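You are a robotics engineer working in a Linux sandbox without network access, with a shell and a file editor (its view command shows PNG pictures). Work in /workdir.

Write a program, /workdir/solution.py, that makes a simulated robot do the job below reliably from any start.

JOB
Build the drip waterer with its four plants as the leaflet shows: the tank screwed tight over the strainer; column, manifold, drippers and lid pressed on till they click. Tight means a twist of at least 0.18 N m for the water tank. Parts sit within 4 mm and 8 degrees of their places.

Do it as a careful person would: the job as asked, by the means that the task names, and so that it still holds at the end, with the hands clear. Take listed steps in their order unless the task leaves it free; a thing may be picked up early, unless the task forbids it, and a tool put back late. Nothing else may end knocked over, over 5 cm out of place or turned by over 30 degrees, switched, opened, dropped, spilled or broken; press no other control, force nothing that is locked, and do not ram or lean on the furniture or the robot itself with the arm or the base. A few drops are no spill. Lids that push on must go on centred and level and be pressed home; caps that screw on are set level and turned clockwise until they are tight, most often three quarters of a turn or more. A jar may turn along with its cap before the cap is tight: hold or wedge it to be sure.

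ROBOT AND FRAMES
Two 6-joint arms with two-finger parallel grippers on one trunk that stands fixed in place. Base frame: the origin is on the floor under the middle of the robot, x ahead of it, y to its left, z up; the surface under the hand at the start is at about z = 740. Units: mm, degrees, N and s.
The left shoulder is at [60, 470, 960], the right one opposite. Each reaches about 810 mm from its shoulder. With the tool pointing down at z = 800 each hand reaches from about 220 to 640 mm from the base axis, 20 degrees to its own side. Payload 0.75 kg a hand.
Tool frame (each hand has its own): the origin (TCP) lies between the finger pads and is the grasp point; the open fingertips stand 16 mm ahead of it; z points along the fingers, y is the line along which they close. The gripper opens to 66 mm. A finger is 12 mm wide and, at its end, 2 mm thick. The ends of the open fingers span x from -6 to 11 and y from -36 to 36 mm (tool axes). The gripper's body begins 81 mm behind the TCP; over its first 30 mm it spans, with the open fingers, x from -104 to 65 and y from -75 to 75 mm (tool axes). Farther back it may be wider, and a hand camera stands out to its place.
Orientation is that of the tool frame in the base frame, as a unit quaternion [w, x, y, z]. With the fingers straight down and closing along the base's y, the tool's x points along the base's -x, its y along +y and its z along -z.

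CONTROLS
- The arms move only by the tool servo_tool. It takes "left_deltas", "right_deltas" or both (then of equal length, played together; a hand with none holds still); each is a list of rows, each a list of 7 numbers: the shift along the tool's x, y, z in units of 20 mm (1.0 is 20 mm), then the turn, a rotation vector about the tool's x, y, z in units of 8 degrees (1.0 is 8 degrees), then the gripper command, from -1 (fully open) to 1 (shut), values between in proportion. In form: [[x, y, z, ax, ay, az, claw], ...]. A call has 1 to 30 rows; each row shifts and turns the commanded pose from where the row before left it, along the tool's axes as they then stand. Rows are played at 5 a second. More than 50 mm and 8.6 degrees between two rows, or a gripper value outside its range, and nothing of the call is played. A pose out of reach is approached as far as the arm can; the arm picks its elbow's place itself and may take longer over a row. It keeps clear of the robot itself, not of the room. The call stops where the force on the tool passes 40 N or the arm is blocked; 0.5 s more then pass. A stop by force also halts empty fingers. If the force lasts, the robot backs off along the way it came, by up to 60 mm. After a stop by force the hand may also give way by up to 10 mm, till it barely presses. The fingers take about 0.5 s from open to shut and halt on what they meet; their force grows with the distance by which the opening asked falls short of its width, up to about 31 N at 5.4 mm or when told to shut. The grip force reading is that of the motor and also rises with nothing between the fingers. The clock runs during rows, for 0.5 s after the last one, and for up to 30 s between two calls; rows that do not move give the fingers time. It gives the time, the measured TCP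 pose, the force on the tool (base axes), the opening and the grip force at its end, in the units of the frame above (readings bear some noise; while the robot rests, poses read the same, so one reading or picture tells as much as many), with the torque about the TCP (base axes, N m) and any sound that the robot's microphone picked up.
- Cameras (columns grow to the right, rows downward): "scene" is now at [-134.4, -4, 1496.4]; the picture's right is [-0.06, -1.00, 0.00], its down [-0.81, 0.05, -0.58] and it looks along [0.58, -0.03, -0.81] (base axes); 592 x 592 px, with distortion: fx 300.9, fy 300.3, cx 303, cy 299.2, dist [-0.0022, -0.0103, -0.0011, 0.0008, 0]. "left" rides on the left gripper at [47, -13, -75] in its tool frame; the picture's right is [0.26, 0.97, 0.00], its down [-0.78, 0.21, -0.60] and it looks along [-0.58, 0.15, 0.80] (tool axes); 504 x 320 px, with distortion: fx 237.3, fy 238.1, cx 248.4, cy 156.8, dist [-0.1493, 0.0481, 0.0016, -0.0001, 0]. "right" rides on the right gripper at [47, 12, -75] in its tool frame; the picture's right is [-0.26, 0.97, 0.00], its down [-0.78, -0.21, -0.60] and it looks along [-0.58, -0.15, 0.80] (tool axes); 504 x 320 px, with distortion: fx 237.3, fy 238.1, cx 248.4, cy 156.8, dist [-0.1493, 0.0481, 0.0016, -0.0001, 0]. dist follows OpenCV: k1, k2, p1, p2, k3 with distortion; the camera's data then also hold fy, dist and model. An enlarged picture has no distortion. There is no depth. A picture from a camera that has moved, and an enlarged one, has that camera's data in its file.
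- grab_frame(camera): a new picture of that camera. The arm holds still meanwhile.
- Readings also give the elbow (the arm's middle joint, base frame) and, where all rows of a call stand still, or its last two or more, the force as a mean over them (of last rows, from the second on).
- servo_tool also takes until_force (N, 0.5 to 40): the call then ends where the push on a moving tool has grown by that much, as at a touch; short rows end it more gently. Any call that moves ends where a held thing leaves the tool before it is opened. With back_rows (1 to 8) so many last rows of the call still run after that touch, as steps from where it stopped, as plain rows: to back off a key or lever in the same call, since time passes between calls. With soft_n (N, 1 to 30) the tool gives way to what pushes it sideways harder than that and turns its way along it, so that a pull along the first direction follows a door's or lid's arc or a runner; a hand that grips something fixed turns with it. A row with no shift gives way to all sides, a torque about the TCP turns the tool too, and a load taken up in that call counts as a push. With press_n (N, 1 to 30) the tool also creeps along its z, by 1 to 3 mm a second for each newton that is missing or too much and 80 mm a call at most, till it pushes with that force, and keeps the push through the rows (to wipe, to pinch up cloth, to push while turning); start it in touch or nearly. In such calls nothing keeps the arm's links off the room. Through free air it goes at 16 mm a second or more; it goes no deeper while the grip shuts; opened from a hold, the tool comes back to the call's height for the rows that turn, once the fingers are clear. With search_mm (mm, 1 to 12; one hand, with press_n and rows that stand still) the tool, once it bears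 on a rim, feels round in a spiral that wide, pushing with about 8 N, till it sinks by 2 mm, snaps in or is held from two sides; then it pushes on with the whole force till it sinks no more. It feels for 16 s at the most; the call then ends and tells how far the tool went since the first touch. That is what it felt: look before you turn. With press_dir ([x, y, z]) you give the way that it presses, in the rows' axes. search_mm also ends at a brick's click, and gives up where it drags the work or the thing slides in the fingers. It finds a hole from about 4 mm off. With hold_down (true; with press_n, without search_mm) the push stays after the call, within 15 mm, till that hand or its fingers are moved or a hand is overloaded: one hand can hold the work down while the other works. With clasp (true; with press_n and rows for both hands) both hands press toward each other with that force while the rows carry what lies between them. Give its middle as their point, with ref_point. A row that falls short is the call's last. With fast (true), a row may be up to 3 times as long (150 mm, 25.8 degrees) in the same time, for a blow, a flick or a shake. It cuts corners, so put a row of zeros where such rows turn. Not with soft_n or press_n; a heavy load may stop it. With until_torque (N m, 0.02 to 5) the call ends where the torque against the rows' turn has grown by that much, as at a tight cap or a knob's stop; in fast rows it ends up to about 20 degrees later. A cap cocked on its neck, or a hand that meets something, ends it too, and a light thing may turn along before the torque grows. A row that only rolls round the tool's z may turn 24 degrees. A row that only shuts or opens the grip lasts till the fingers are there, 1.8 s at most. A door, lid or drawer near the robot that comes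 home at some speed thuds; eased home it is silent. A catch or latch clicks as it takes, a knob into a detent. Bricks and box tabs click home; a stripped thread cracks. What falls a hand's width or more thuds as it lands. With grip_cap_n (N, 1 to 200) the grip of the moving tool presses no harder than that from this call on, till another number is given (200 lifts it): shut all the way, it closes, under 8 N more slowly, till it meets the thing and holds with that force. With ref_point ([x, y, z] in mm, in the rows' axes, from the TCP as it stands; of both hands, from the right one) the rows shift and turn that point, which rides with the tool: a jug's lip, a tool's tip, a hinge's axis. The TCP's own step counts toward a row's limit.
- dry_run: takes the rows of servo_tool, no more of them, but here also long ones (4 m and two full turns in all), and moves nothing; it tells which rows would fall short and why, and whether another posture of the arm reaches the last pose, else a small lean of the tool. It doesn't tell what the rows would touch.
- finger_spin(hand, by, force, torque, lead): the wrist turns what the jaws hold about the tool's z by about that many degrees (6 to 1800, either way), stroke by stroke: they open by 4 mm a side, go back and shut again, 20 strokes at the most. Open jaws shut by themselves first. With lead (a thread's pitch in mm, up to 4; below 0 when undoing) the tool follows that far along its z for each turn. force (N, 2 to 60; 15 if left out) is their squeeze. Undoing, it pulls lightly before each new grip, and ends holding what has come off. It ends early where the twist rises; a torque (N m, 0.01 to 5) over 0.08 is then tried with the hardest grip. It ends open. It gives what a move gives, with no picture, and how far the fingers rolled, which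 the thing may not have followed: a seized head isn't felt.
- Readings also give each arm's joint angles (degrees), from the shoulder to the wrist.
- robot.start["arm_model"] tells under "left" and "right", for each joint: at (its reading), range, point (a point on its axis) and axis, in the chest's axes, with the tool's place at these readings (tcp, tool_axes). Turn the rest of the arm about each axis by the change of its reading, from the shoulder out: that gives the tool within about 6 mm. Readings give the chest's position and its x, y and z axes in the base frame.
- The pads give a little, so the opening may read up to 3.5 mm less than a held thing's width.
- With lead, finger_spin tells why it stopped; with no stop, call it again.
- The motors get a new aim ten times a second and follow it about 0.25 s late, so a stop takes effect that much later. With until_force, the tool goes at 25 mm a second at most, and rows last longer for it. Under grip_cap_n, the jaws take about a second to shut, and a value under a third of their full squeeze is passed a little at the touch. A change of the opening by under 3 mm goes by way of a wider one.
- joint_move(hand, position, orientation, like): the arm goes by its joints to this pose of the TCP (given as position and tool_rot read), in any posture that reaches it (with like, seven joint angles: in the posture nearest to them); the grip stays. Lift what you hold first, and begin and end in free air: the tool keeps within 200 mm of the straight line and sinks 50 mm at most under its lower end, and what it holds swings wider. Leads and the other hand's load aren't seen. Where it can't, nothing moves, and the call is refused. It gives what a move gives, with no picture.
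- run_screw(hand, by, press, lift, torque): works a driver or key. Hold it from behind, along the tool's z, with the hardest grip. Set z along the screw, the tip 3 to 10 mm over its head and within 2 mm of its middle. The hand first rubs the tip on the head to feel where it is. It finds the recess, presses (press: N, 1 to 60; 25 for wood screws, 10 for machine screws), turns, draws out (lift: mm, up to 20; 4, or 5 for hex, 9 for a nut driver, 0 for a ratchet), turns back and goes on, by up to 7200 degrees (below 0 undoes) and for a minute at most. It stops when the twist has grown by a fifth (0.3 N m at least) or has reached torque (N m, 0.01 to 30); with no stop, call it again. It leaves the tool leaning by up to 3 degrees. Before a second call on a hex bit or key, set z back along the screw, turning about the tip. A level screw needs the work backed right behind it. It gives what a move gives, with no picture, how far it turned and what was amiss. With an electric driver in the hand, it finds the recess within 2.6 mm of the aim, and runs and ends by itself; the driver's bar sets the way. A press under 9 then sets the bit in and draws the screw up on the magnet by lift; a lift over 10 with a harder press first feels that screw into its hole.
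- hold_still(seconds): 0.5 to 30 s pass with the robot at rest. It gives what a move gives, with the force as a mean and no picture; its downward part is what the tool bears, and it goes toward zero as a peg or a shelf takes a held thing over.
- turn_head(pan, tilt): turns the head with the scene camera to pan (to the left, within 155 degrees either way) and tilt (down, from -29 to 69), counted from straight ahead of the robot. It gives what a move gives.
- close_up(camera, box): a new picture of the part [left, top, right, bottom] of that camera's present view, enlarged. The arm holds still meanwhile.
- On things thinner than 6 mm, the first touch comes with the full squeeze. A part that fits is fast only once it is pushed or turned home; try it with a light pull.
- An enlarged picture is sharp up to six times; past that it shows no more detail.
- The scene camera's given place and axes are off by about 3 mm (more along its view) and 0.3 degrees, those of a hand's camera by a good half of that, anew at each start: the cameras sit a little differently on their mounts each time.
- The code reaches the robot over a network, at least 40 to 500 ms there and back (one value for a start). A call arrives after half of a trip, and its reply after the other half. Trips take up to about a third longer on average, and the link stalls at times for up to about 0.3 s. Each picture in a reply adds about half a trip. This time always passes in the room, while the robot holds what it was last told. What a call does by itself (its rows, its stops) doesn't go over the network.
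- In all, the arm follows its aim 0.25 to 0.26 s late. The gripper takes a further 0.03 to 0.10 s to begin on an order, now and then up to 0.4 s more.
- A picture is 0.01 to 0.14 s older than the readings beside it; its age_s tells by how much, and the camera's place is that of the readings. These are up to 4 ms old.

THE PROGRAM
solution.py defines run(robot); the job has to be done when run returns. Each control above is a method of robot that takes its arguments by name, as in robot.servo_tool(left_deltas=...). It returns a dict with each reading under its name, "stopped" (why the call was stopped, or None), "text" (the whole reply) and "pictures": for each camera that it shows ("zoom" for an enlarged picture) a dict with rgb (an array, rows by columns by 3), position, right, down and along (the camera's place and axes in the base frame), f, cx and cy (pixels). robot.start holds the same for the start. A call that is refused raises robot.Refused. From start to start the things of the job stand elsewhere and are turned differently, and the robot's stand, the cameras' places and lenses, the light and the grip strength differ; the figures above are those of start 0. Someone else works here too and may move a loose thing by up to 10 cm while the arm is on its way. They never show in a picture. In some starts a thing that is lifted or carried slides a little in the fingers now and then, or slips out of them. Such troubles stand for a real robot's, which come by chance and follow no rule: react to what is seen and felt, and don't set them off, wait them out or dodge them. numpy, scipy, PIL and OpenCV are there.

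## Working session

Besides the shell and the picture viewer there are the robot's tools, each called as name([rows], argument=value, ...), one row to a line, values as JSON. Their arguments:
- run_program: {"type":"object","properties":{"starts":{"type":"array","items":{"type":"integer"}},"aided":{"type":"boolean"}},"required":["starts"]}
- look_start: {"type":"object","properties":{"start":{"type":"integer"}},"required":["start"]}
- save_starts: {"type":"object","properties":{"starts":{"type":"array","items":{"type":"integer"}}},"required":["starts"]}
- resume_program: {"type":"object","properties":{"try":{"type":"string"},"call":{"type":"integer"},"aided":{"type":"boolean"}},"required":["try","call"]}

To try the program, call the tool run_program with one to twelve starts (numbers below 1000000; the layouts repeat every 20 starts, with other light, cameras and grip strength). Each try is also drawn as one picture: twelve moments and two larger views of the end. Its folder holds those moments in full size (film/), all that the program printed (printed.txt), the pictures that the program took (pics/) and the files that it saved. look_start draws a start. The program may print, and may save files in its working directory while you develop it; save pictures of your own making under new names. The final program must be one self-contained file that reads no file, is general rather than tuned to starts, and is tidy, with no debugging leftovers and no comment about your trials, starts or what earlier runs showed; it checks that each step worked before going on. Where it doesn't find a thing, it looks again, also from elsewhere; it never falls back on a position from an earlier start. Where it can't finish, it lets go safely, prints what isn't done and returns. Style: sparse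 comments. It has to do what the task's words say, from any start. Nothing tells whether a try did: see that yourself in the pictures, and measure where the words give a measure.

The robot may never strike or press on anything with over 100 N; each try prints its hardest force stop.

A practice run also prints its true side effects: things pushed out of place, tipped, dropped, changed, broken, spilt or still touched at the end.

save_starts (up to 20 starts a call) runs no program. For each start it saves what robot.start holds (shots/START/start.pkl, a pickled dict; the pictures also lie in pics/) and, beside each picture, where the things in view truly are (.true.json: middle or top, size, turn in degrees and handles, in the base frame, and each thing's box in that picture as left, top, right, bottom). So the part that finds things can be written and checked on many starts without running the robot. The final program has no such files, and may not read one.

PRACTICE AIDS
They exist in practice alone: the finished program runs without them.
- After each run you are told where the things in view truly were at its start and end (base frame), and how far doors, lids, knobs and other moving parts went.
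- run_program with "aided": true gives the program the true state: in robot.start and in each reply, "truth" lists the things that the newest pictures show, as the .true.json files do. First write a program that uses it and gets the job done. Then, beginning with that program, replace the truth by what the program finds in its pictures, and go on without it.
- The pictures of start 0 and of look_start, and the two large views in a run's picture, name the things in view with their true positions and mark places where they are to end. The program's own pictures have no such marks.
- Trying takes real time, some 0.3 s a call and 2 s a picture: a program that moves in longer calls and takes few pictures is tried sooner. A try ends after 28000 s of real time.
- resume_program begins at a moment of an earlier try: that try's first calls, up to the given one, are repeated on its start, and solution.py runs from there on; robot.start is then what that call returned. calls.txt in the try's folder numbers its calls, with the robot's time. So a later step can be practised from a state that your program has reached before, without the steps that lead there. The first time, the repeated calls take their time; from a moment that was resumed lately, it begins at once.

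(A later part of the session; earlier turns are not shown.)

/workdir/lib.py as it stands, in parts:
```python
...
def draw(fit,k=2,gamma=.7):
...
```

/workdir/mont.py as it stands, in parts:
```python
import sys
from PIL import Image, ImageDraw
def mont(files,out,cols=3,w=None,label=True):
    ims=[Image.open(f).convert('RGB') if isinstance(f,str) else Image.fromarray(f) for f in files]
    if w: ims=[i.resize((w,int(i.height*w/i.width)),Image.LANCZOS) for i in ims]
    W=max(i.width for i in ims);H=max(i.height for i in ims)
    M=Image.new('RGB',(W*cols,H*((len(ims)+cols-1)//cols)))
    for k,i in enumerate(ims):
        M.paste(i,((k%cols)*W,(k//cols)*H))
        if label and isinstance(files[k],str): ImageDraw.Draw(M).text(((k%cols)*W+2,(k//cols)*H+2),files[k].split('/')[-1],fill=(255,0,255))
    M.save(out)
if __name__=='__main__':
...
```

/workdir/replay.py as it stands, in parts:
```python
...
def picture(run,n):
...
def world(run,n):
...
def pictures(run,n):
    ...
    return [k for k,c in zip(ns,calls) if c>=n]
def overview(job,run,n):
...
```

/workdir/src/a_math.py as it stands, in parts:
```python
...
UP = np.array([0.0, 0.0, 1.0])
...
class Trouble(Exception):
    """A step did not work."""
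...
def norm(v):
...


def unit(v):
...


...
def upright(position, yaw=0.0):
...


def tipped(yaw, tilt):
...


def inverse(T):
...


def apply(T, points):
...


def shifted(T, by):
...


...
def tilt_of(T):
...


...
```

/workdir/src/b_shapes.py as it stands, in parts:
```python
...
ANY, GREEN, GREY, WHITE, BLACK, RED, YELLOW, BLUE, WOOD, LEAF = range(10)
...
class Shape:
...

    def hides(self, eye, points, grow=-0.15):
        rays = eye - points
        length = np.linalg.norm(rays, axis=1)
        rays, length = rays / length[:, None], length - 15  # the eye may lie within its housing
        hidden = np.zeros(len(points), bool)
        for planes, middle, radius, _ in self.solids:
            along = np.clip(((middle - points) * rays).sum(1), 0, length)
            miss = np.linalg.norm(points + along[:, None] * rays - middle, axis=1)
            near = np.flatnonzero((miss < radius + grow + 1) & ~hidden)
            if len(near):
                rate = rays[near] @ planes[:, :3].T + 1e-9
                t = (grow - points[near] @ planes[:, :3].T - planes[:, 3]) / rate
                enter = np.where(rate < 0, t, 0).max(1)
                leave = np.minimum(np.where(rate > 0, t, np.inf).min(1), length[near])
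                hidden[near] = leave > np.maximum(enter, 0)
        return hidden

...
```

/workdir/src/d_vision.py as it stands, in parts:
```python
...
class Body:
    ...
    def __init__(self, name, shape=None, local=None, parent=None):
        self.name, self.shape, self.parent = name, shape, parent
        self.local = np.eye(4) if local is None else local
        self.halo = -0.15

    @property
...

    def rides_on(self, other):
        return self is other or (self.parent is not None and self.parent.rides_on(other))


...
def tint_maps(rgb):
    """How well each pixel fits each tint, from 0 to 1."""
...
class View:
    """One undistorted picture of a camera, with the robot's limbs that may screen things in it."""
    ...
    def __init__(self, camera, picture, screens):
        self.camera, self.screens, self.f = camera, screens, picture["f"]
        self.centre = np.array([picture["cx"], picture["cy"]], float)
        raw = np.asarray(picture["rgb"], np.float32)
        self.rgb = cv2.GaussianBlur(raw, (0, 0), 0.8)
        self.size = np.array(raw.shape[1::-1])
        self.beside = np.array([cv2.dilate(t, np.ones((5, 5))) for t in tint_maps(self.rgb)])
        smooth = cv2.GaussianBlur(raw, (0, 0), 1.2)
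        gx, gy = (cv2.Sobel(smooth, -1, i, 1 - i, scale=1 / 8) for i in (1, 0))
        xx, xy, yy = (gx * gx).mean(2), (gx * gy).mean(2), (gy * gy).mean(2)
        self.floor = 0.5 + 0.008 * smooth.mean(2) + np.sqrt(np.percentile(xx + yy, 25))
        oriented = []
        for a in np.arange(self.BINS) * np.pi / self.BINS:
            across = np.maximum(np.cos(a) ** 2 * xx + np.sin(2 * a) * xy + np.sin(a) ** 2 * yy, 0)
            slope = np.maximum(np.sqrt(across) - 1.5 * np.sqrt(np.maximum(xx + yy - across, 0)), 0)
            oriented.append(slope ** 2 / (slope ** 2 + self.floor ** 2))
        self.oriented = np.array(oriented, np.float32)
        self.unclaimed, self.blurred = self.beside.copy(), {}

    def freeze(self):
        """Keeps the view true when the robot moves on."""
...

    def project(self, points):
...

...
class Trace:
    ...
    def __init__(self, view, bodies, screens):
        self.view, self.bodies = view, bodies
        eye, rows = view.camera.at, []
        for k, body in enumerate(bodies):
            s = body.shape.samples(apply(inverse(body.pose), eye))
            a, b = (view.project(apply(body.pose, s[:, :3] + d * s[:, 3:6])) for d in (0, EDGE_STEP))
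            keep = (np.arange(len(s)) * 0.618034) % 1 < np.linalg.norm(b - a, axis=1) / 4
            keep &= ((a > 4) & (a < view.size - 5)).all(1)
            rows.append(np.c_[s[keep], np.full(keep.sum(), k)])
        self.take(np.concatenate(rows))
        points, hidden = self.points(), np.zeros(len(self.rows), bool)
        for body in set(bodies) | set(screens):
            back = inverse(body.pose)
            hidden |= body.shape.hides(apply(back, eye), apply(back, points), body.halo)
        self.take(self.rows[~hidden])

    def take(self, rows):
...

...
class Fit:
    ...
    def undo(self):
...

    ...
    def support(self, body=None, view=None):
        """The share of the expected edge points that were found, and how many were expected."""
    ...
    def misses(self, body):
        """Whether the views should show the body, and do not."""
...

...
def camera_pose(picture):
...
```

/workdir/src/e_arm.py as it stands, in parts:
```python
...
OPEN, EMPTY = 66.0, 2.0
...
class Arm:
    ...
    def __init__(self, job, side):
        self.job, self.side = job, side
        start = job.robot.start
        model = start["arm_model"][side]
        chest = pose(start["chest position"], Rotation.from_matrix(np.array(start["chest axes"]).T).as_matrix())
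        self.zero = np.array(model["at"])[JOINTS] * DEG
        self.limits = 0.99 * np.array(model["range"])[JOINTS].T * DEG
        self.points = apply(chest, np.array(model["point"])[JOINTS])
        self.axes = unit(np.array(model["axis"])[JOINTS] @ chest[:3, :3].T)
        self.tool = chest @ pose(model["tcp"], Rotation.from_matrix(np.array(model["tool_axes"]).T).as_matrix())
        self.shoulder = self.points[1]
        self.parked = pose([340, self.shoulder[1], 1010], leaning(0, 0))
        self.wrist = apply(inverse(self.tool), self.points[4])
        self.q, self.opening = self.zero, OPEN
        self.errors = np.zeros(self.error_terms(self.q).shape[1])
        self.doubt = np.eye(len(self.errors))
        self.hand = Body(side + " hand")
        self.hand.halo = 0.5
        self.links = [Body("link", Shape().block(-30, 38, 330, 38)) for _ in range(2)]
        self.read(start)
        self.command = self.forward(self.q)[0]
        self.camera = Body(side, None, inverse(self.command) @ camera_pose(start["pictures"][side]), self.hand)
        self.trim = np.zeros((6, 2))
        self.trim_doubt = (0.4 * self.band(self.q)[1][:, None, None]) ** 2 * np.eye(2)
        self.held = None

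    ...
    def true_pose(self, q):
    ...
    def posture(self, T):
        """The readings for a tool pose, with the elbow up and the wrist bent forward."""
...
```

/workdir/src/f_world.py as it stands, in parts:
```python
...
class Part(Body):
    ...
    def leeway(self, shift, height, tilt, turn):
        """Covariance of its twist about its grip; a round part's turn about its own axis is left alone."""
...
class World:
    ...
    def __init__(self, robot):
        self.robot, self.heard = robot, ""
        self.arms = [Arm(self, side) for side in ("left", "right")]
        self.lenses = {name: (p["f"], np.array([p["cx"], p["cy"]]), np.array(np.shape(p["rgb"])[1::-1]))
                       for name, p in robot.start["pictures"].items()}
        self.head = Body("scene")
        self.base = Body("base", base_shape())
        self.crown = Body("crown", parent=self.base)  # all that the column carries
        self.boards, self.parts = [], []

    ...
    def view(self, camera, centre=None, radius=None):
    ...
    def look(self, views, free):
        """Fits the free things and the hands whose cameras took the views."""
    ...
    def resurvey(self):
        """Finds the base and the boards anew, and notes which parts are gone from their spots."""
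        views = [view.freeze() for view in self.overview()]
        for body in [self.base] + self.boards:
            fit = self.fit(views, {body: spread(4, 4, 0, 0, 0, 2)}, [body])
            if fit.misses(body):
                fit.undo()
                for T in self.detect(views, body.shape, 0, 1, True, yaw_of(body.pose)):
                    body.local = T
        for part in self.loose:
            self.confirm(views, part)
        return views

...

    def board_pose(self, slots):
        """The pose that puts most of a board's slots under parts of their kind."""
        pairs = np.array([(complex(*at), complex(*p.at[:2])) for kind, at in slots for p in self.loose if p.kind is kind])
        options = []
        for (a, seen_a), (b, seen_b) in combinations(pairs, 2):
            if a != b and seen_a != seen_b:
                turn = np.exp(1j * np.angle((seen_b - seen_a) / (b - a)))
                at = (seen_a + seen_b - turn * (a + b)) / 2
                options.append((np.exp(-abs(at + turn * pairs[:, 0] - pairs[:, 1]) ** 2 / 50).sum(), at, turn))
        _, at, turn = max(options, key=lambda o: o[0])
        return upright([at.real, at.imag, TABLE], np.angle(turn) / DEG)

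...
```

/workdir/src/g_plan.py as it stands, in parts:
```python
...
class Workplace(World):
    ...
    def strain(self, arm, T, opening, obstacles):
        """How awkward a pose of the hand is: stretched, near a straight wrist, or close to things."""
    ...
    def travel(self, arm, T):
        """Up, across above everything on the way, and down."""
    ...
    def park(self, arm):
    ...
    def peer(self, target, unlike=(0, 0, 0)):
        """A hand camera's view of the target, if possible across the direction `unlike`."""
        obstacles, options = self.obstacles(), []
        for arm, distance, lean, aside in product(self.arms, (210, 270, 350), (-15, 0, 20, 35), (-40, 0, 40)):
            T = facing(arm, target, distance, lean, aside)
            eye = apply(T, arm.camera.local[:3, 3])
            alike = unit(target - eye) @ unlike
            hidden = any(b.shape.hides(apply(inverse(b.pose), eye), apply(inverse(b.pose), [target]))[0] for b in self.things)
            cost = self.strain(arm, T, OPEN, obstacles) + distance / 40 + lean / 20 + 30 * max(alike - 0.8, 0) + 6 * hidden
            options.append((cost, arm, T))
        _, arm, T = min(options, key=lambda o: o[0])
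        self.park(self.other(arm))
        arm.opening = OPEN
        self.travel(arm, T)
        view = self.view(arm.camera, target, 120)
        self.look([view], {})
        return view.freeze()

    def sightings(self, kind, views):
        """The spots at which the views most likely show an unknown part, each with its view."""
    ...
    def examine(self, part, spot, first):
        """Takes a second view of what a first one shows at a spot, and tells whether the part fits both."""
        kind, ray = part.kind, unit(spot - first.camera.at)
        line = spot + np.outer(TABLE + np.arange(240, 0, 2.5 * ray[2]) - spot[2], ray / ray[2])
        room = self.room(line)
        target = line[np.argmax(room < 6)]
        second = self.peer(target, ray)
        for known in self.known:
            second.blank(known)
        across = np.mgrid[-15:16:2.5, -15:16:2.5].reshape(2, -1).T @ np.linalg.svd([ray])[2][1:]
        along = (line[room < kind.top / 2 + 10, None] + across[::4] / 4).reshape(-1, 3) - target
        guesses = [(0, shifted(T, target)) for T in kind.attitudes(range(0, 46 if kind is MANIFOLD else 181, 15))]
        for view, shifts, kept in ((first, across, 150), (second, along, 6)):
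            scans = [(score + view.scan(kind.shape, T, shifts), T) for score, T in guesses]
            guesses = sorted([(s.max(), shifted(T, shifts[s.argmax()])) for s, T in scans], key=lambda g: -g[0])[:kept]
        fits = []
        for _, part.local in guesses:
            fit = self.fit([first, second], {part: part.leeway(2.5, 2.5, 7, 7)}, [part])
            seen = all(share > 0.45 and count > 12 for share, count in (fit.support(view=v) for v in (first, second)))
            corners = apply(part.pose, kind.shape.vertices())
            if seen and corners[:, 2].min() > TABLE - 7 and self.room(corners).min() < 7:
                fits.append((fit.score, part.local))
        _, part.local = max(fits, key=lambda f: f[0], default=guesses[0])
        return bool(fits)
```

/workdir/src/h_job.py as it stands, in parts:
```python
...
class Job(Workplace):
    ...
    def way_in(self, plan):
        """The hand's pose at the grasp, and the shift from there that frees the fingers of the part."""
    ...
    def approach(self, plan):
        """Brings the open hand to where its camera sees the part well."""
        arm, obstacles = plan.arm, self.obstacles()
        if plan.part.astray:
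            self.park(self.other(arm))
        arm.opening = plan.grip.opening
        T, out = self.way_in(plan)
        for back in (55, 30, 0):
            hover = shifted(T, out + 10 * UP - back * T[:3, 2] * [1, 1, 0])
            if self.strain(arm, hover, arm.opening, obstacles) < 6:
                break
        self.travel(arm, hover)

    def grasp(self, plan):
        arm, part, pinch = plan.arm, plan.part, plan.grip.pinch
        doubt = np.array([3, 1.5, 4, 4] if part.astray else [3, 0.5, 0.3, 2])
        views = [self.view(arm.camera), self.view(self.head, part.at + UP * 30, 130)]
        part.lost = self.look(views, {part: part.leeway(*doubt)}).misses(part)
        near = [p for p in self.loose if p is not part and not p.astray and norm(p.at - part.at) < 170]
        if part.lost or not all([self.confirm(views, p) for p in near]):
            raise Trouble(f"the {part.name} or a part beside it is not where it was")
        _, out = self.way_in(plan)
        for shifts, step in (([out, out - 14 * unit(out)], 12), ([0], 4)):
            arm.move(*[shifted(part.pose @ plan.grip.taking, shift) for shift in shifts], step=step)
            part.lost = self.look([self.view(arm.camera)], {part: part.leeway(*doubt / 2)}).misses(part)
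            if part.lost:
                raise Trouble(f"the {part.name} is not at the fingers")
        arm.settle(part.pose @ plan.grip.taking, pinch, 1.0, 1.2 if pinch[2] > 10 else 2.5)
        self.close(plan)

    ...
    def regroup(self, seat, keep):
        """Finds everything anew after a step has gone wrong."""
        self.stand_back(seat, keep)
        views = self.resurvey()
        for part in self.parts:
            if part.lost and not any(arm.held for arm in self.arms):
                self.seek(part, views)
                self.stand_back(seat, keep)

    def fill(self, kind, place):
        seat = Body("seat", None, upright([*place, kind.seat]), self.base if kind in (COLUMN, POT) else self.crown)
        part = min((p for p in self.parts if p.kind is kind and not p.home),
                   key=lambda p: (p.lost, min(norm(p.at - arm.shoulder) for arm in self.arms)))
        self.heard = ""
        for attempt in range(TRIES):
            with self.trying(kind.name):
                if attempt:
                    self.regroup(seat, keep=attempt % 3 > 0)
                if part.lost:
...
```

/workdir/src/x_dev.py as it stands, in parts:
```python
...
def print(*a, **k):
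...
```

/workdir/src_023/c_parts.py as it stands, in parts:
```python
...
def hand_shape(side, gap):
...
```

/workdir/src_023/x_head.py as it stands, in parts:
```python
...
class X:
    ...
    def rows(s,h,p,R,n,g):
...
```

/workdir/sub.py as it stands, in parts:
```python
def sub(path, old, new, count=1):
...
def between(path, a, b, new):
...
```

```bash
cd /workdir && cat src/x_dev.py build.py m9.py m8.py replay.py rep.sh seg.sh sub.py
```

```text
import pickle, time, traceback, sys
np.set_printoptions(suppress=True, linewidth=200, precision=2)
OUT = open('log.txt', 'w'); T0 = time.time(); FITS = []; NCALL = [0]; NFIT = [0]; KEEP = False; CALLS = []; TW = []; NEX = [0]
def log(*a):
    print(f'[{NCALL[0]}]', *a, file=OUT, flush=True)
def tw(t): return f'{t[:3].round(1)}{(t[3:]/DEG).round(1)}'
def overlay(fit):
    ims = []
    for t, w in fit.tally:
        k = 1.5 if t.view.size[1] < 400 else 480 / t.view.size[1]
        im = cv2.resize((255 * (t.view.rgb / 255) ** .7).astype('uint8'), None, fx=k, fy=k, interpolation=cv2.INTER_CUBIC)
        for p, ww in zip(t.view.project(t.points()), w):
            cv2.circle(im, tuple(int(c) for c in np.rint(((p + .5) * k - .5) * 16)), 12, (0, 255, 0) if ww > .4 else (255, 0, 255), -1, cv2.LINE_AA, 4)
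        if t.view.size[1] < 400: im = im[::-1, ::-1]
        ims.append(np.pad(im[:480], ((0, 480 - len(im[:480])), (0, 0), (0, 0))))
    return np.concatenate(ims, 1)[:, :, ::-1]
_vinit = View.__init__
def vinit(self, camera, picture, *a):
    _vinit(self, camera, picture, *a); self.picture = picture
View.__init__ = vinit
def family(bs):
    out = []
    for b in bs:
        while b and b not in out: out.append(b); b = b.parent
    return out
_fit = World.fit
def fit(self, views, free, *a, **k):
    t = time.process_time(); NFIT[0] += 1; caller = sys._getframe(1).f_code.co_name
    if caller in ('confirm', 'sightings'):
        f = _fit(self, views, free, *a, **k); log('  ' + caller, f.free[0].at.round(), f.free[0].name, '%.2f/%d' % f.support(), tw(f.root @ f.x)); NFIT[0] -= 1; return f
    if KEEP: pickle.dump(dict(views=[(v.camera.name, {**v.picture, 'rgb': cv2.imencode('.png', v.picture['rgb'])[1]}) for v in views], bodies=[(id(b), b.name, b.local, id(b.parent), free.get(b)) for b in family(self.things + list(free) + [v.camera for v in views] + [arm.hand for arm in self.arms])], gaps=[arm.gap for arm in self.arms]), open(f'fit{NFIT[0]:03d}.pkl', 'wb'))
    f = _fit(self, views, free, *a, **k)
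    d = (f.root @ f.x).reshape(-1, 6)
    log(f'FIT{NFIT[0]} {time.process_time()-t:.1f}s', ' '.join(f'{v.camera.name}:{f.support(view=v)[0]:.2f}' for v in views), '|', ' '.join(f'{b.name}{tw(x)}' + ('' if 'hand' in b.name or b.shape is None else '(' + ','.join('%.2f/%d' % f.support(b, v) for v in views) + ')') for b, x in list(zip(f.free, d))[-4:]))
    if f.tally: cv2.imwrite(f'fit{NFIT[0]:03d}.jpg', overlay(f), [cv2.IMWRITE_JPEG_QUALITY, 88])
    return f
World.fit = fit
class Spy:
    def __init__(s, robot): s._r = robot; s.start = robot.start; s.Refused = robot.Refused; s.truth = None; s.time = 0; s.drop = None
    def __getattr__(s, n):
        def f(**k):
            faked = False
            if s.drop and s.drop[0] in k:
                rows, at = k[s.drop[0]], s.drop[1]; s.drop[1] -= len(rows)
                if at < len(rows):
                    at = min(at, 24); k[s.drop[0]] = rows[:at] + [r[:6] + [-1.0] for r in (rows + [[0.0] * 7] * 2)[at:at + 2]] + [[0.0] * 6 + [-1.0]] + [[0.0] * 6 + [1.0]] * 3; faked = True; s.drop = None
            try: r = getattr(s._r, n)(**k)
            except s.Refused as e: log('REFUSED', n, e); raise
            if faked: r = dict(r, stopped='dropped on purpose')
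            NCALL[0] += 1
            if n == 'joint_move': log('  jump', r['time'], (np.array(r[k['hand'] + '_joint angles']) - k['like']).round(2), np.round(k['like']))
            if r.get('truth'): s.truth = r['truth']
            odd = [l for l in r['text'].split('\n') if l and not l.startswith(('time', 'left_', 'right_', 'chest', 'head pan', 'right joints', 'left joints', 'truth', 'stops so far'))]
            if n not in ('close_up', 'grab_frame') and (odd or r['stopped']): log('!!', n, r.get('time'), odd)
            s.last = r; s.time = r.get('time', s.time)
            return r
        return f
_follow = Arm.follow
def follow(self, path, *a, **k):
    q0 = self.q
    try: return _follow(self, path, *a, **k)
    finally:
        CALLS.append((self.side, q0, path[-1], self.q, self.trim.copy()))
        log('  mv', self.side[0], len(path), self.hand.at.round(1), 'err', tw(twist_to(self.true_pose(path[-1]), self.hand.pose)), 'q', (self.q / DEG).round(0), 'F', self.force.round(0), 'gap', self.gap)
Arm.follow = follow
_press = Arm.press
def press(self, path, point, force, *a, **k):
    r = _press(self, path, point, force, *a, **k); q = path[-1]
    log('  press', round(force, 1), 'z', apply(self.hand.pose, point)[2].round(1), 'err', (apply(self.hand.pose, point) - apply(self.true_pose(q), point)).round(1), (twist_to(self.true_pose(q), self.hand.pose)[3:] / DEG).round(1), 'F', self.force.round(0), self.torque[2], 'gap', self.gap)
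    TW.append(self.torque[2])
    return r
Arm.press = press
def show(job, p):
    o = []
    for T in (p.part.pose @ p.grip.taking, p.seat.pose @ p.grip.pose):
        try: q = (p.arm.solve(T) / DEG).round()
        except Trouble: q = None
        o.append(f'{T[:3,3].round()} head {np.arctan2(T[1,2],T[0,2])/DEG:.0f} lean {np.arccos(np.clip(-T[2,2],-1,1))/DEG:.0f} q {q} cost {job.strain(p.arm,T,p.grip.opening,job.obstacles(p.part)):.1f}')
    return f'{p.part.name} {p.arm.side} w{p.grip.width} c{p.cost:.1f} ' + ' -> '.join(o)
def wrap(cls, name, before=None, after=None):
    f = getattr(cls, name)
    def g(self, *a, **k):
        if before: before(self, *a, **k)
        t = time.process_time(); r = f(self, *a, **k)
        if after: after(self, r, time.process_time() - t, *a, **k)
        return r
    setattr(cls, name, g)
def desc(p): return f'{p.name} mid {apply(p.pose, UP * p.kind.top / 2).round(1)} tilt {tilt_of(p.pose):.0f} dir {np.arctan2(p.pose[1,2],p.pose[0,2])/DEG:.0f}'
wrap(Job, 'make_plan', after=lambda s, p, t, *a: log('PLAN', show(s, p), f'{t:.1f}s wall {time.time()-T0:.0f}'))
wrap(Job, 'set_aside', before=lambda s, p: log('ASIDE', show(s, p)))
wrap(Job, 'examine', after=lambda s, r, t, part, spot, v: log('EXAMINE', r, v.camera.name, spot.round(), desc(part), f'{t:.1f}s'))
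wrap(Job, 'seek', after=lambda s, r, t, part, v: log('SEEK', 'LOST' if part.lost else 'found', desc(part), f'{t:.1f}s', [(x['name'].split()[-1], x['centre']) for x in s.robot.truth or [] if part.name in x['name'].replace('potted', 'pot')]))
wrap(Job, 'feel_round', after=lambda s, r, t, arm, path, free, ex: (log('FEEL', r, np.array(ex[NEX[0]:])), NEX.__setitem__(0, len(ex))))
for _n in ('align', 'lower', 'inspect', 'grasp'):
    wrap(Job, _n, after=lambda s, r, t, plan, *a, n=_n, **k: log(n.upper(), plan.part.name, tw(plan.offset), 'inhand', tw(twist_to(inverse(plan.grip.pose), plan.part.local)) if plan.arm.held else '', 'crown', tw(twist_to(np.eye(4), s.crown.local)), 't', s.robot.time))
def state(job):
    def rel(p):
        m = next((b for b in [job.crown, job.base] + [a.hand for a in job.arms] if p.rides_on(b)), None)
        return (None, p.pose) if m is None else (m.name, inverse(m.pose) @ p.pose)
    return dict(head=job.head.local, base=job.base.local, crown=job.crown.local, boards=[b.local for b in job.boards], heard=job.heard,
                parts=[(p.name, *rel(p), p.lost, p.astray, p.home, p.grip and vars(p.grip)) for p in job.parts],
                arms=[{k: getattr(a, k) for k in ('zero', 'points', 'axes', 'tool', 'shoulder', 'wrist', 'errors', 'doubt', 'command', 'trim', 'trim_doubt', 'opening')} | {'cam': a.camera.local} for a in job.arms], lenses=job.lenses)
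def checkpoint(job, name):
    job.call('hold_still', seconds=.5)
    pickle.dump(state(job) | dict(name=name), open(f'state_{NCALL[0]}.pkl', 'wb')); log('CHECKPOINT', name)
def restore(job, s):
    job.head.local, job.base.local, job.lenses, job.crown.local = s['head'], s['base'], s['lenses'], s.get('crown', np.eye(4))
    job.boards = [Body('board', sh, T) for (sh, _), T in zip(BOARDS, s['boards'])]
    for a, d in zip(job.arms, s['arms']):
        a.camera.local = d['cam']; a.__dict__.update(d); a.read(job.robot.start)
    for row in s['parts']:
        if len(row) == 4: row = (row[0], 'crown' if row[2] == 'base' and row[0] not in ('pot', 'column') else row[2], row[1], False, False, row[3] is not None, None)
        name, parent, T, *flags, grip = row
        p = Part([k for k in KINDS if k.name == name][0], T); p.lost, p.astray, p.home = flags; job.parts.append(p)
        p.parent = {None: None, 'base': job.base, 'crown': job.crown, **{a.hand.name: a.hand for a in job.arms}}[parent]
        for a in job.arms:
            if p.parent is a.hand: a.held = p; p.grip = Grip(**grip) if grip else Grip(inverse(T), p.kind.pinch, p.kind.width, 0)
DROPS = {}; RNG = [None]; RESUMED = [None]
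def arm_drop(job, arm):
    p = arm.held
    if not getattr(p, 'dropped', False) and RNG[0].random() < DROPS.get(p.name, 0):
        job.robot.drop = [arm.side + '_deltas', int(RNG[0].integers(*DROPS.get('rows', (8, 42))))]; log('WILLDROP', p.name, job.robot.drop)
    p.dropped = True
wrap(Job, 'lift', before=arm_drop)
def no_drop(job, *a): job.robot.drop = None
wrap(Job, 'lower', before=no_drop); wrap(Job, 'release', before=no_drop)
wrap(Job, 'fill', before=lambda s, kind, place: checkpoint(s, kind.name))
wrap(Job, 'regroup', before=lambda s, *a, **k: checkpoint(s, 'trouble'))
_install = Job.install
def install(self, part, seat):
    if RESUMED[0]:
        self.heard = RESUMED[0].get('heard', ''); RESUMED[0] = None; raise Trouble('resumed')
    return _install(self, part, seat)
Job.install = install
import builtins
def print(*a, **k):
    if 'file' not in k: builtins.print(f'[{NCALL[0]}] TROUBLE', *a, file=OUT, flush=True)
    if 'file' in k or not DROPS or 'Stopped' in str(a): builtins.print(*a, **k)
_places = Job.places
Job.places = lambda s, kind: [pl for pl in _places(s, kind) if not any(p.home and p.kind is kind and norm((p.at - apply(s.base.pose, [*pl, 0]))[:2]) < 10 for p in s.parts)]
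def main(job):
    try: job.build()
    except Trouble as e: print('Stopped', e)
def run(robot):
    spy = Spy(robot); RNG[0] = np.random.default_rng(int(abs(np.sum(robot.start['left_joint angles']) + np.sum(robot.start['right_force'])) * 100) + DROPS.get('seed', 0))
    try:
        if STATE:
            import base64
            s, st = pickle.loads(base64.b64decode(STATE)); spy.start = st; job = Job(spy); spy.start = robot.start; restore(job, s); NCALL[0] = s['n']
            job.prepare = lambda: None
            if s.get('name') == 'trouble' or any(a.held for a in job.arms): RESUMED[0] = s
        else: job = Job(spy)
        main(job)
    except BaseException:
        log(traceback.format_exc()); builtins.print(traceback.format_exc()[-150:])
    log(f'END wall {time.time()-T0:.0f} cpu {time.process_time():.0f} t {spy.time}'); pickle.dump(CALLS, open('calls.pkl', 'wb'))
"""build.py main.py [run_dir call]  -> solution.py (dev);  build.py final"""
import sys,glob,pickle,base64,re
src=''.join(open(f).read() for f in sorted(glob.glob('/workdir/src/[a-w]_*.py')))
if sys.argv[1]!='final':
    st='None'
    if len(sys.argv)>2:
        s=pickle.load(open(f'runs/{sys.argv[2]}/state_{sys.argv[3]}.pkl','rb')); s['n']=int(sys.argv[3])
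        start=pickle.load(open('shots/0/start.pkl','rb'))
        for p in start['pictures'].values(): p['rgb']=p['rgb'][:2,:2]
        st=repr(base64.b64encode(pickle.dumps((s,start))).decode())
    src+=f'\nSTATE={st}\n'+open('src/x_dev.py').read()+open(sys.argv[1]).read()
open('solution.py','w').write(src); compile(src,'s','exec')
DROPS.update(column=.15, manifold=.15, pot=.3, dripper=.45, strainer=.6, tank=.6, lid=.6, rows=(18, 40))
def main(job):
    job.prepare()
    for kind in KINDS:
        for place in job.places(kind):
            try: job.fill(kind, place)
            except Trouble as e:
                print('Stopped', e)
                if kind not in (POT, DRIPPER, STRAINER): return
                for p in job.parts:
                    if p.kind is kind and (p.astray or p.lost): p.home = True
                job.parts = [p for p in job.parts if not p.lost]
    for a in job.arms: job.park(a)
"""offline world from a checkpoint + saved pictures"""
import json,types
from lib import *
import lib
def picture(run,n):
    d=json.load(open(f'runs/{run}/pics/{n:03d}_zoom.json')); d['rgb']=cv2.imread(f'runs/{run}/pics/{n:03d}_zoom.png')[:,:,::-1]; return d
_src=open('src/x_dev.py').read(); exec(_src[_src.index('def restore'):_src.index('DROPS = {}')])
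def world(run,n):
    job=Job(types.SimpleNamespace(start=pickle.load(open('shots/0/start.pkl','rb')),Refused=KeyError)); restore(job,pickle.load(open(f'runs/{run}/state_{n}.pkl','rb'))); return job
def pictures(run,n):
    ns=sorted(int(f.split('/')[-1].split('_')[0]) for f in glob.glob(f'runs/{run}/pics/*_zoom.json'))
    calls=[int(l.split()[0]) for l in open(f'runs/{run}/calls.txt') if 'close_up' in l]
    return [k for k,c in zip(ns,calls) if c>=n]
def overview(job,run,n):
    return [View(job.head,picture(run,k),[]) for k in pictures(run,n)[:3]]
#!/bin/bash
# rep.sh NNN : short report on each start of a run
for d in runs/$1_start*; do r=$(basename $d); echo "== $r"; ./lg.sh $r 'pop|TROUBLE|END|thud|crack|Error|SEEK|ASIDE' 150 | sed 's/\[(.*//'; ./lg.sh $r FEEL 200 | tail -2 | sed 's/.*FEEL [A-Za-z]*//' | tr -d '\n' | tail -c 90; ./lg.sh $r 'INSPECT lid' 160 | tail -1 | sed 's/.*crown/ crown/'; done
#!/bin/bash
# seg.sh rundir from to [pattern] [width]
awk -F'[][]' -v a=$2 -v b=$3 '$2>=a && $2<=b' runs/$1/log.txt | grep -v "\['stops so far" | grep -E "${4:-.}" | sed 's/  */ /g; s/\[ /[/g; s/ \]/]/g; s/\. / /g; s/\.\]/]/g; s/-0 /0 /g; s/-0\]/0]/g; s/\.0,/,/g; s/\.0\]/]/g' | cut -c1-${5:-200}
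def sub(path, old, new, count=1):
    s=open(path).read(); assert old in s, (path, old); open(path,'w').write(s.replace(old,new,count))
def between(path, a, b, new):
    s=open(path).read(); i=s.index(a); j=s.index(b,i) if b else len(s); open(path,'w').write(s[:i]+new+s[j:])
```

```bash
cd /workdir && ./lg.sh 025_start25 'TROUBLE|SEEK|EXAMINE|CHECKPOINT' 170 | head -60; cat lg.sh; cat lib.py
```

```text
[35] CHECKPOINT column
[85] CHECKPOINT pot
[118] CHECKPOINT pot
[155] CHECKPOINT pot
[192] CHECKPOINT pot
[225] CHECKPOINT manifold
[267] CHECKPOINT dripper
[306] CHECKPOINT dripper
[310] TROUBLE dripper: the dripper or a part beside it is not where it was
[311] CHECKPOINT trouble
[320] EXAMINE True scene [438 -460 767] strainer mid [428.6 -452 778.1] tilt 179 dir -31 2.1s
[320] SEEK found strainer mid [428.6 -452 778.1] tilt 179 dir -31 4.8s []
[356] CHECKPOINT dripper
[394] CHECKPOINT dripper
[435] CHECKPOINT strainer
[435] TROUBLE strainer: no hand can take the strainer to its place
[436] CHECKPOINT trouble
[445] EXAMINE True scene [438 -460 767] strainer mid [428.6 -452 778.1] tilt 179 dir -26 1.8s
[445] SEEK found strainer mid [428.6 -452 778.1] tilt 179 dir -26 3.9s []
[448] TROUBLE strainer: no hand can take the strainer to its place
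[449] CHECKPOINT trouble
[456] EXAMINE True scene [438 -460 767] strainer mid [428.7 -452 778.3] tilt 178 dir -35 2.1s
[456] SEEK found strainer mid [428.7 -452 778.3] tilt 178 dir -35 4.5s []
[459] TROUBLE strainer: no hand can take the strainer to its place
[460] CHECKPOINT trouble
[467] EXAMINE True scene [438 -460 767] strainer mid [428.7 -452 778.3] tilt 178 dir -35 2.1s
[467] SEEK found strainer mid [428.7 -452 778.3] tilt 178 dir -35 4.6s []
[470] TROUBLE strainer: no hand can take the strainer to its place
[471] CHECKPOINT trouble
[478] EXAMINE True scene [438 -460 767] strainer mid [428.6 -451.9 778.5] tilt 178 dir -37 1.9s
[478] SEEK found strainer mid [428.6 -451.9 778.5] tilt 178 dir -37 4.2s []
[481] TROUBLE strainer: no hand can take the strainer to its place
[482] CHECKPOINT trouble
[489] EXAMINE True scene [438 -460 767] strainer mid [428.7 -452 778.3] tilt 178 dir -37 2.1s
[489] SEEK found strainer mid [428.7 -452 778.3] tilt 178 dir -37 4.2s []
[492] TROUBLE strainer: no hand can take the strainer to its place
[493] CHECKPOINT trouble
[500] EXAMINE True scene [438 -460 767] strainer mid [428.6 -451.9 778.5] tilt 178 dir -37 1.8s
[500] SEEK found strainer mid [428.6 -451.9 778.5] tilt 178 dir -37 4.2s []
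[503] TROUBLE strainer: no hand can take the strainer to its place
[505] TROUBLE Stopped the strainer could not be fitted
#!/bin/bash
# lg.sh rundir [grep-pattern] [width]
grep -E "${2:-.}" runs/$1/log.txt | sed 's/  */ /g; s/\[ /[/g; s/ \]/]/g; s/\. / /g; s/\.\]/]/g; s/-0 /0 /g; s/-0\]/0]/g' | cut -c1-${3:-200}
import pickle,time,glob,sys
for _f in sorted(glob.glob('/workdir/src/[a-w]_*.py')): exec(compile(open(_f).read(),_f,'exec'))
from mont import mont
np.set_printoptions(suppress=True,linewidth=200,precision=2)
def draw(fit,k=2,gamma=.7):
    out=[]
    for t,w in fit.tally:
        im=cv2.resize((255*(t.view.rgb/255)**gamma).astype('uint8'),None,fx=k,fy=k,interpolation=cv2.INTER_CUBIC)
        for p,ww in zip(t.view.project(t.points()),w):
            cv2.circle(im,tuple(int(c) for c in np.rint(((p+.5)*k-.5)*16)),16,(0,255,0) if ww>.4 else (255,0,255),-1,cv2.LINE_AA,4)
        out.append(im)
    return out
```

```bash
cd /workdir && cat runs/02[45]_start*/log.txt | grep ' confirm ' | awk '{for(i=1;i<=NF;i++) if ($i ~ /^[0-9.]+\/[0-9]+$/) {split($i,a,"/"); print a[1], a[2], $(i-1)}}' | sort -n | head -50
```

```text
0.00 0 dripper
0.00 0 dripper
0.00 0 dripper
0.00 0 dripper
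0.00 0 dripper
0.00 0 dripper
0.00 0 dripper
0.00 0 dripper
0.00 0 dripper
0.00 0 dripper
0.00 0 dripper
0.00 0 dripper
0.00 0 dripper
0.00 0 dripper
0.00 0 dripper
0.00 0 dripper
0.00 0 dripper
0.00 0 pot
0.00 0 pot
0.00 0 pot
0.00 0 pot
0.00 0 pot
0.00 0 pot
0.00 0 pot
0.00 0 pot
0.00 0 pot
0.00 0 pot
0.00 0 pot
0.00 0 pot
0.00 0 pot
0.00 0 pot
0.00 0 pot
0.00 0 pot
0.00 0 pot
0.00 0 pot
0.00 0 strainer
0.00 0 strainer
0.00 0 strainer
0.00 0 strainer
0.00 0 strainer
0.00 0 strainer
0.27 12 dripper
0.32 31 strainer
0.33 15 strainer
0.47 8 dripper
0.48 12 dripper
0.50 41 dripper
0.50 5 dripper
0.51 37 dripper
0.51 43 dripper
```

```bash
cd /workdir && cp -r src src_025 && cat > /tmp/e1.py <<'EOF'
from sub import *
sub('src/d_vision.py', "        self.halo = -0.15\n", "")
sub('src/e_arm.py', "        self.hand.halo = 0.5\n", "")
sub('src/d_vision.py', """        self.camera, self.screens, self.f = camera, screens, picture["f"]
""", """        self.camera, self.screens, self.f = camera, screens, picture["f"]
        self.halo = 0.5 if camera.parent else 5.0  # from the head, the limbs' outlines are known less well
""")
sub('src/d_vision.py', """            hidden |= body.shape.hides(apply(back, eye), apply(back, points), body.halo)
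""", """            grow = view.halo if body in view.screens else -0.15
            hidden |= body.shape.hides(apply(back, eye), apply(back, points), grow)
""")
sub('src/b_shapes.py', "def hides(self, eye, points, grow=-0.15):", "def hides(self, eye, points, grow=0.0):")
between('src/f_world.py', "        for part in self.loose:\n            self.confirm(views, part)", "    def board_pose", '''        for part in self.parts:
            if part in self.loose:
                part.lost = self.confirm(views, part).misses(part)
            elif part.lost and not part.astray and self.confirm(views, part).support()[0] > 0.65:
                part.lost, part.astray = False, True
        return views

    def confirm(self, views, part):
        """A fit that tells how well the views show the part at its spot, and leaves it there."""
        fit = self.fit(views, {part: part.leeway(2.5, 0, 0, 2)}, [part])
        fit.undo()
        return fit

''')
between('src/h_job.py', "        near = [p for p in self.loose", "        _, out = self.way_in(plan)\n        for shifts", '''        near = [p for p in self.loose if p is not part and not p.astray and norm(p.at - part.at) < 170]
        for other in near:
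            other.lost = self.confirm(views, other).misses(other)
        if any(p.lost for p in [part] + near):
            raise Trouble(f"the {part.name} or a part beside it is not where it was")
''')
sub('src/g_plan.py', """        fits = []
        for _, part.local in guesses:
            fit = self.fit([first, second], {part: part.leeway(2.5, 2.5, 7, 7)}, [part])
""", """        fits = []
        for (_, T), flipped in product(guesses, (False, True)):
            part.local = part.local @ shifted(tipped(0, 180), UP * kind.top) if flipped else T
            fit = self.fit([first, second], {part: part.leeway(2.5, 2.5, 7, 7)}, [part])
""")
sub('src/g_plan.py', '''        """A hand camera's view of the target, if possible across the direction `unlike`."""
''', '''        """A hand camera's view of the target, if possible from a new place and across the direction `unlike`."""
''')
between('src/g_plan.py', "            alike = unit(target - eye) @ unlike", "        self.park(self.other(arm))\n        arm.opening = OPEN\n        self.travel(arm, T)\n        view", '''            hidden = any(body.hides(eye, [target])[0] for body in self.things)
            used = sum(norm(eye - earlier) < 60 for earlier in self.lookouts)
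            cost = distance / 40 + lean / 20 + 30 * max(unit(target - eye) @ unlike - 0.8, 0) + 6 * hidden + 2 * used
            options.append((cost + self.strain(arm, T, OPEN, obstacles), arm, T, eye))
        _, arm, T, eye = min(options, key=lambda o: o[0])
        self.lookouts.append(eye)
''')
sub('src/f_world.py', "self.boards, self.parts = [], []", "self.boards, self.parts, self.lookouts = [], [], []")
sub('src/d_vision.py', """    def rides_on(self, other):""", """    def hides(self, eye, points, grow=-0.15):
        back = inverse(self.pose)
        return self.shape.hides(apply(back, eye), apply(back, points), grow)

    def rides_on(self, other):""")
between('src/d_vision.py', "            back = inverse(body.pose)\n            grow =", "        self.take(self.rows[~hidden])", """            hidden |= body.hides(eye, points, view.halo) if body in view.screens else body.hides(eye, points)
""")
sub('src/b_shapes.py', "def hides(self, eye, points, grow=0.0):", "def hides(self, eye, points, grow):")
EOF
python /tmp/e1.py 2>&1 || PYTHONPATH=. python /tmp/e1.py; cat t15.py; echo; cat t13.py | head -40
```

```text
from replay import *
run,n,name=sys.argv[1],int(sys.argv[2]),sys.argv[3]
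j=world(run,n); V=overview(j,run,n)
for a in j.arms:
    if a.held: a.held.attach(None); a.held.lost=True; a.held.grip=None; a.held=None
_f=j.fit; ims=[]
def fit(views,free,*a):
    g=list(free)[0]; m=apply(g.pose,UP*g.kind.top/2).round(); s=views[0].scan(g.shape,g.pose,np.zeros((1,3)))
    f=_f(views,free,*a); print(m,s,'%.2f/%d'%f.support(),round(tilt_of(g.pose)))
    c=(views[0].project(m)*2).astype(int); im=np.pad(draw(f)[0],((90,90),(90,90),(0,0))); ims.append(im[c[1]:c[1]+180,c[0]:c[0]+180]); return f
j.fit=fit
j.sightings([k for k in KINDS if k.name==name][0],V)
cv2.imwrite('v/a.jpg',np.concatenate([i for i in ims if i.shape[:2]==(180,180)],1)[:,:,::-1])

import sys; N=int(sys.argv[2]); ONLY=sys.argv[3].split(','); sys.argv=['',sys.argv[1],'x']
exec(open('t6.py').read())
rng=np.random.default_rng(1)
def rest(part,T):
    lo=apply(T,part.shape.cloud)
    for z in np.arange(120,-1,-.5):
        P=lo+UP*(TABLE+z-lo[:,2].min())
        if min(b.shape.distance(apply(inverse(b.pose),P)).min() for b in j.things if b is not part)<0.3: break
    return shifted(T,UP*(TABLE+z-lo[:,2].min())),z
def each(part,seat):
    if part.name not in ONLY: return
    k=part.kind; T0=part.local
    for i in range(N if len(k.places)>1 else 3*N):
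        z=99
        while z>13:
            tilt={POT:82,STRAINER:rng.choice([73,105])}.get(k,90); yaw=rng.uniform(-180,180)
            T,z=rest(part,shifted(tipped(yaw,tilt)@upright(-UP*k.top/2),T0[:3,3]+np.r_[rng.normal(0,45,2),0]))
        part.local=T; t=time.time(); p=j.direct_plan(part,seat); msg=f'c{p.cost:.0f} '+show(p) if p else 'NO DIRECT'
        if not p or p.cost>12:
            a=j.aside_plans(part); msg=msg[:9]+' ASIDE '+(f'c{a[0].cost:.0f} '+show(a[0]).split('|')[0]+' onward '+str([o and round(o.cost) for o in [j.direct_plan(part,seat,a[0].seat)]]) if a else 'NONE')
        print(k.name,apply(T,UP*k.grip).round(),round(yaw),msg,round(time.time()-t),flush=True)
    part.local=T0
sequence(each)
```

```bash
cd /workdir && diff -r src_025 src
```

```text
diff -r src_025/b_shapes.py src/b_shapes.py
71c71
<     def hides(self, eye, points, grow=-0.15):
---
>     def hides(self, eye, points, grow):
diff -r src_025/d_vision.py src/d_vision.py
9d8
<         self.halo = -0.15
22a22,25
>     def hides(self, eye, points, grow=-0.15):
>         back = inverse(self.pose)
>         return self.shape.hides(apply(back, eye), apply(back, points), grow)
> 
57a61
>         self.halo = 0.5 if camera.parent else 5.0  # from the head, the limbs' outlines are known less well
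175,176c179
<             back = inverse(body.pose)
<             hidden |= body.shape.hides(apply(back, eye), apply(back, points), body.halo)
---
>             hidden |= body.hides(eye, points, view.halo) if body in view.screens else body.hides(eye, points)
diff -r src_025/e_arm.py src/e_arm.py
35d34
<         self.hand.halo = 0.5
diff -r src_025/f_world.py src/f_world.py
44c44
<         self.boards, self.parts = [], []
---
>         self.boards, self.parts, self.lookouts = [], [], []
152,153c152,156
<         for part in self.loose:
<             self.confirm(views, part)
---
>         for part in self.parts:
>             if part in self.loose:
>                 part.lost = self.confirm(views, part).misses(part)
>             elif part.lost and not part.astray and self.confirm(views, part).support()[0] > 0.65:
>                 part.lost, part.astray = False, True
156a160
>         """A fit that tells how well the views show the part at its spot, and leaves it there."""
159,160c163
<         part.lost = fit.misses(part)
<         return not part.lost
---
>         return fit
diff -r src_025/g_plan.py src/g_plan.py
173c173
<         """A hand camera's view of the target, if possible across the direction `unlike`."""
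---
>         """A hand camera's view of the target, if possible from a new place and across the direction `unlike`."""
178,182c178,183
<             alike = unit(target - eye) @ unlike
<             hidden = any(b.shape.hides(apply(inverse(b.pose), eye), apply(inverse(b.pose), [target]))[0] for b in self.things)
<             cost = self.strain(arm, T, OPEN, obstacles) + distance / 40 + lean / 20 + 30 * max(alike - 0.8, 0) + 6 * hidden
<             options.append((cost, arm, T))
<         _, arm, T = min(options, key=lambda o: o[0])
---
>             hidden = any(body.hides(eye, [target])[0] for body in self.things)
>             used = sum(norm(eye - earlier) < 60 for earlier in self.lookouts)
>             cost = distance / 40 + lean / 20 + 30 * max(unit(target - eye) @ unlike - 0.8, 0) + 6 * hidden + 2 * used
>             options.append((cost + self.strain(arm, T, OPEN, obstacles), arm, T, eye))
>         _, arm, T, eye = min(options, key=lambda o: o[0])
>         self.lookouts.append(eye)
236c237,238
<         for _, part.local in guesses:
---
>         for (_, T), flipped in product(guesses, (False, True)):
>             part.local = part.local @ shifted(tipped(0, 180), UP * kind.top) if flipped else T
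diff -r src_025/h_job.py src/h_job.py
68c68,70
<         if part.lost or not all([self.confirm(views, p) for p in near]):
---
>         for other in near:
>             other.lost = self.confirm(views, other).misses(other)
>         if any(p.lost for p in [part] + near):
```

```bash
cd /workdir && ./seg.sh 025_start25 436 448 . 190
```

```text
[436] CHECKPOINT trouble
[437] mv l 16 [338.8 470.6 1008.6] err [-1.2 0.6 -1.4][-0.2 0.1 -0.2] q [0 -15 115 1 80 -5] F [-8 0 -7] gap 66.0
[438] jump 754.7 [-0.06 0.63 0 0.31 -0.04 0.19 -0.06] [0 -15 0 115 1 80 -5]
[439] mv r 23 [340.2 -470.9 1011.6] err [0.2 -0.9 1.6][0.1 -0.3 -0.1] q [0 -15 115 0 80 -1] F [0 1 -4] gap 28.5
[440] jump 761.4 [-0.03 0.5 0 0.68 0.01 -0.41 -0.13] [0 -15 0 115 0 81 -1]
[443] FIT83 0.2s scene:0.00 scene:0.80 scene:0.00 | base[-0.3 0.2 0][0 0 -0.2](0.00/0,0.80/484,0.00/0)
[443] FIT84 0.2s scene:0.89 scene:0.77 scene:0.00 | board[0 0 0][0 0 0](0.89/527,0.77/187,0.00/0)
[443] FIT85 0.2s scene:0.00 scene:0.72 scene:0.80 | board[0 0 0][0 0 0](0.00/0,0.72/144,0.80/875)
[443] confirm [614 -229 749] tank 0.83/442 [-0.1 0 0][0 0 0]
[443] confirm [494 -243 749] lid 0.79/138 [0 0 0][0 0 0]
[443] sightings [436 -459 748] strainer 0.74/17 [-1.9 1.7 -0.5][2.2 3.9 0]
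[444] mv r 10 [395.2 -460.7 898.9] err [0.5 0.5 0.6][-0.1 0 -0.1] q [7 11 110 -10 73 -32] F [-13 -2 -2] gap 65.4
[445] FIT86 0.1s right:0.91 | right hand[-0.1 0.6 0.3][0.1 0.1 -0.1]
[445] FIT87 0.1s scene:0.77 right:0.46 | strainer[-7.4 2.3 2.2][5.8 14.2 -0.2](0.77/58,0.46/43)
[445] FIT88 0.1s scene:0.78 right:0.45 | strainer[-2.1 0.3 4.4][0.8 2.2 0](0.78/61,0.45/41)
[445] FIT89 0.0s scene:0.70 right:0.57 | strainer[-4.9 4 8.3][11.2 4.6 -0.5](0.70/51,0.57/39)
[445] FIT90 0.0s scene:0.88 right:0.51 | strainer[-2.3 -0.2 7.1][-0.3 -0.6 0](0.88/56,0.51/40)
[445] FIT91 0.1s scene:0.88 right:0.53 | strainer[-1.4 -3.2 6.1][10.6 7.8 0.1](0.88/50,0.53/38)
[445] FIT92 0.1s scene:0.73 right:0.41 | strainer[-7.2 -3.4 8][-5.3 11 0](0.73/50,0.41/34)
[445] EXAMINE True scene [438 -460 767] strainer mid [428.6 -452 778.1] tilt 179 dir -26 1.8s
[445] SEEK found strainer mid [428.6 -452 778.1] tilt 179 dir -26 3.9s []
[446] jump 770.8 [-0.03 0.57 0 0.35 -0.05 0.13 -0.1] [0 -15 0 115 1 80 -5]
[447] mv r 10 [341.2 -469.6 1012] err [1.2 0.4 2][-0.2 0.2 0.2] q [0 -14 115 -1 81 0] F [7 1 0] gap 65.4
[448] jump 774.9 [0.04 0.65 0 0.39 -0.03 -0.1 -0.06] [0 -15 0 114 -1 81 0]
[448] TROUBLE strainer: no hand can take the strainer to its place
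```

```bash
cd /workdir && cat > t16.py <<'EOF'
from replay import *
run,n,name,side=sys.argv[1],int(sys.argv[2]),sys.argv[3],int(sys.argv[4])
st=pickle.load(open('shots/0/start.pkl','rb'))
nominal=Job(types.SimpleNamespace(start=st,Refused=KeyError)).arms[side].camera.local
j=world(run,n); ns=pictures(run,n); V=[v.freeze() for v in overview(j,run,n)]
part=[p for p in j.parts if p.name==name and p.lost][0]
for a in j.arms: a.hand.local=a.parked
print('at last pose', j.confirm(V,part).support(), tilt_of(part.pose))
def peer(target,unlike):
    a=j.arms[side]; pic=picture(run,ns[3]); a.q=a.posture(camera_pose(pic)@inverse(nominal)); a.hand.local=a.true_pose(a.q); a.hand.shape=hand_shape(a.side,65)
    v=View(a.camera,pic,[a.hand]); print('peer',a.hand.at,j.look([v],{}).support()); return v.freeze()
j.peer=peer
spot,view=j.sightings(part.kind,V)[0]
_f=j.fit; ims=[]
def fit(views,free,*a):
    f=_f(views,free,*a)
    if part in free: print(round(f.score,1),apply(part.pose,UP*part.kind.top/2).round(1),round(tilt_of(part.pose)),['%.2f/%d'%f.support(view=v) for v in views])
    return f
j.fit=fit
print(j.examine(part,spot,view),apply(part.pose,UP*part.kind.top/2),tilt_of(part.pose))
EOF
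python t16.py 025_start25 311 strainer 1; python t16.py 025_start25 436 strainer 1
```

```text
at last pose (np.float64(0.7805793086038695), 63) 0.0
peer [ 393.88 -461.38  898.04] (np.float64(0.8695970380157632), 284)
28.8 [ 428.7 -452.   777.6] 3 ['0.76/50', '0.47/33']
43.6 [ 428.2 -451.8  778.5] 180 ['0.89/55', '0.46/40']
26.2 [ 429.  -452.2  777.7] 1 ['0.77/49', '0.43/35']
40.8 [ 428.3 -451.9  778.4] 180 ['0.86/51', '0.48/41']
20.6 [ 429.  -452.7  777.3] 3 ['0.74/48', '0.42/36']
40.6 [ 428.3 -451.9  778.4] 180 ['0.84/54', '0.47/41']
31.1 [ 428.7 -452.   778. ] 179 ['0.85/44', '0.54/30']
41.9 [ 428.2 -451.8  778.4] 3 ['0.79/62', '0.46/41']
30.5 [ 428.9 -452.2  778.1] 178 ['0.87/43', '0.53/33']
37.4 [ 428.2 -451.9  778.3] 3 ['0.77/56', '0.46/42']
31.2 [ 429.  -452.2  778. ] 178 ['0.87/45', '0.53/32']
41.4 [ 428.3 -451.8  778.3] 3 ['0.80/60', '0.47/39']
True [ 428.23 -451.77  778.52] 179.90198966687745
at last pose (np.float64(0.8763259931653588), 55) 179.4500842445973
peer [ 395.9  -461.71  898.99] (np.float64(0.9064560103168225), 268)
29.6 [ 428.7 -452.1  777.7] 2 ['0.76/50', '0.49/33']
46.8 [ 428.3 -451.9  778.5] 180 ['0.89/55', '0.56/39']
41.4 [ 428.1 -451.7  779. ] 1 ['0.80/64', '0.45/45']
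43.5 [ 428.3 -451.9  778.4] 179 ['0.85/52', '0.55/41']
22.1 [ 428.8 -452.4  777.8] 4 ['0.68/50', '0.53/35']
44.9 [ 428.4 -452.   778.4] 179 ['0.84/55', '0.57/40']
34.5 [ 428.7 -452.   778. ] 179 ['0.86/46', '0.57/33']
41.8 [ 428.2 -451.9  778.4] 2 ['0.78/62', '0.45/44']
45.0 [ 428.6 -452.1  778.4] 178 ['0.90/55', '0.56/40']
38.5 [ 428.2 -451.9  778.5] 3 ['0.75/56', '0.49/44']
21.3 [ 429.4 -452.4  777.3] 3 ['0.74/50', '0.41/35']
45.0 [ 428.5 -452.   778.3] 179 ['0.85/55', '0.55/40']
True [ 428.28 -451.85  778.47] 179.651099280269
```

```bash
cd /workdir && cat >> t16.py <<'EOF'
if len(sys.argv)>5:
    second=peer(0,0); out=[]
    mid=apply(part.pose,UP*part.kind.top/2)
    for T in (upright(mid-UP*18),shifted(tipped(0,180),mid+UP*18)):
        part.local=T; f=_f([view,second],{part:part.leeway(2,2,5,5)},[part]); row=[]
        for v,im in zip((view,second),draw(f,5)):
            c=(v.project(mid)*5).astype(int); cut=lambda im: np.pad(im,((170,170),(170,170),(0,0)))[c[1]:c[1]+340,c[0]:c[0]+340]
            row.append(cut(im))
            row.append(cut(np.repeat(cv2.resize((255*tint_maps(v.rgb)[YELLOW]).astype('uint8'),None,fx=5,fy=5)[:,:,None],3,2)))
        out.append(np.concatenate(row,1))
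    cv2.imwrite('v/a.jpg',np.concatenate(out)[:,:,::-1])
EOF
python t16.py 025_start25 311 strainer 1 x | tail -2
```

```text
True [ 428.23 -451.77  778.52] 179.90198966687745
peer [ 393.19 -461.02  899.07] (np.float64(0.8637856204465884), 284)
```

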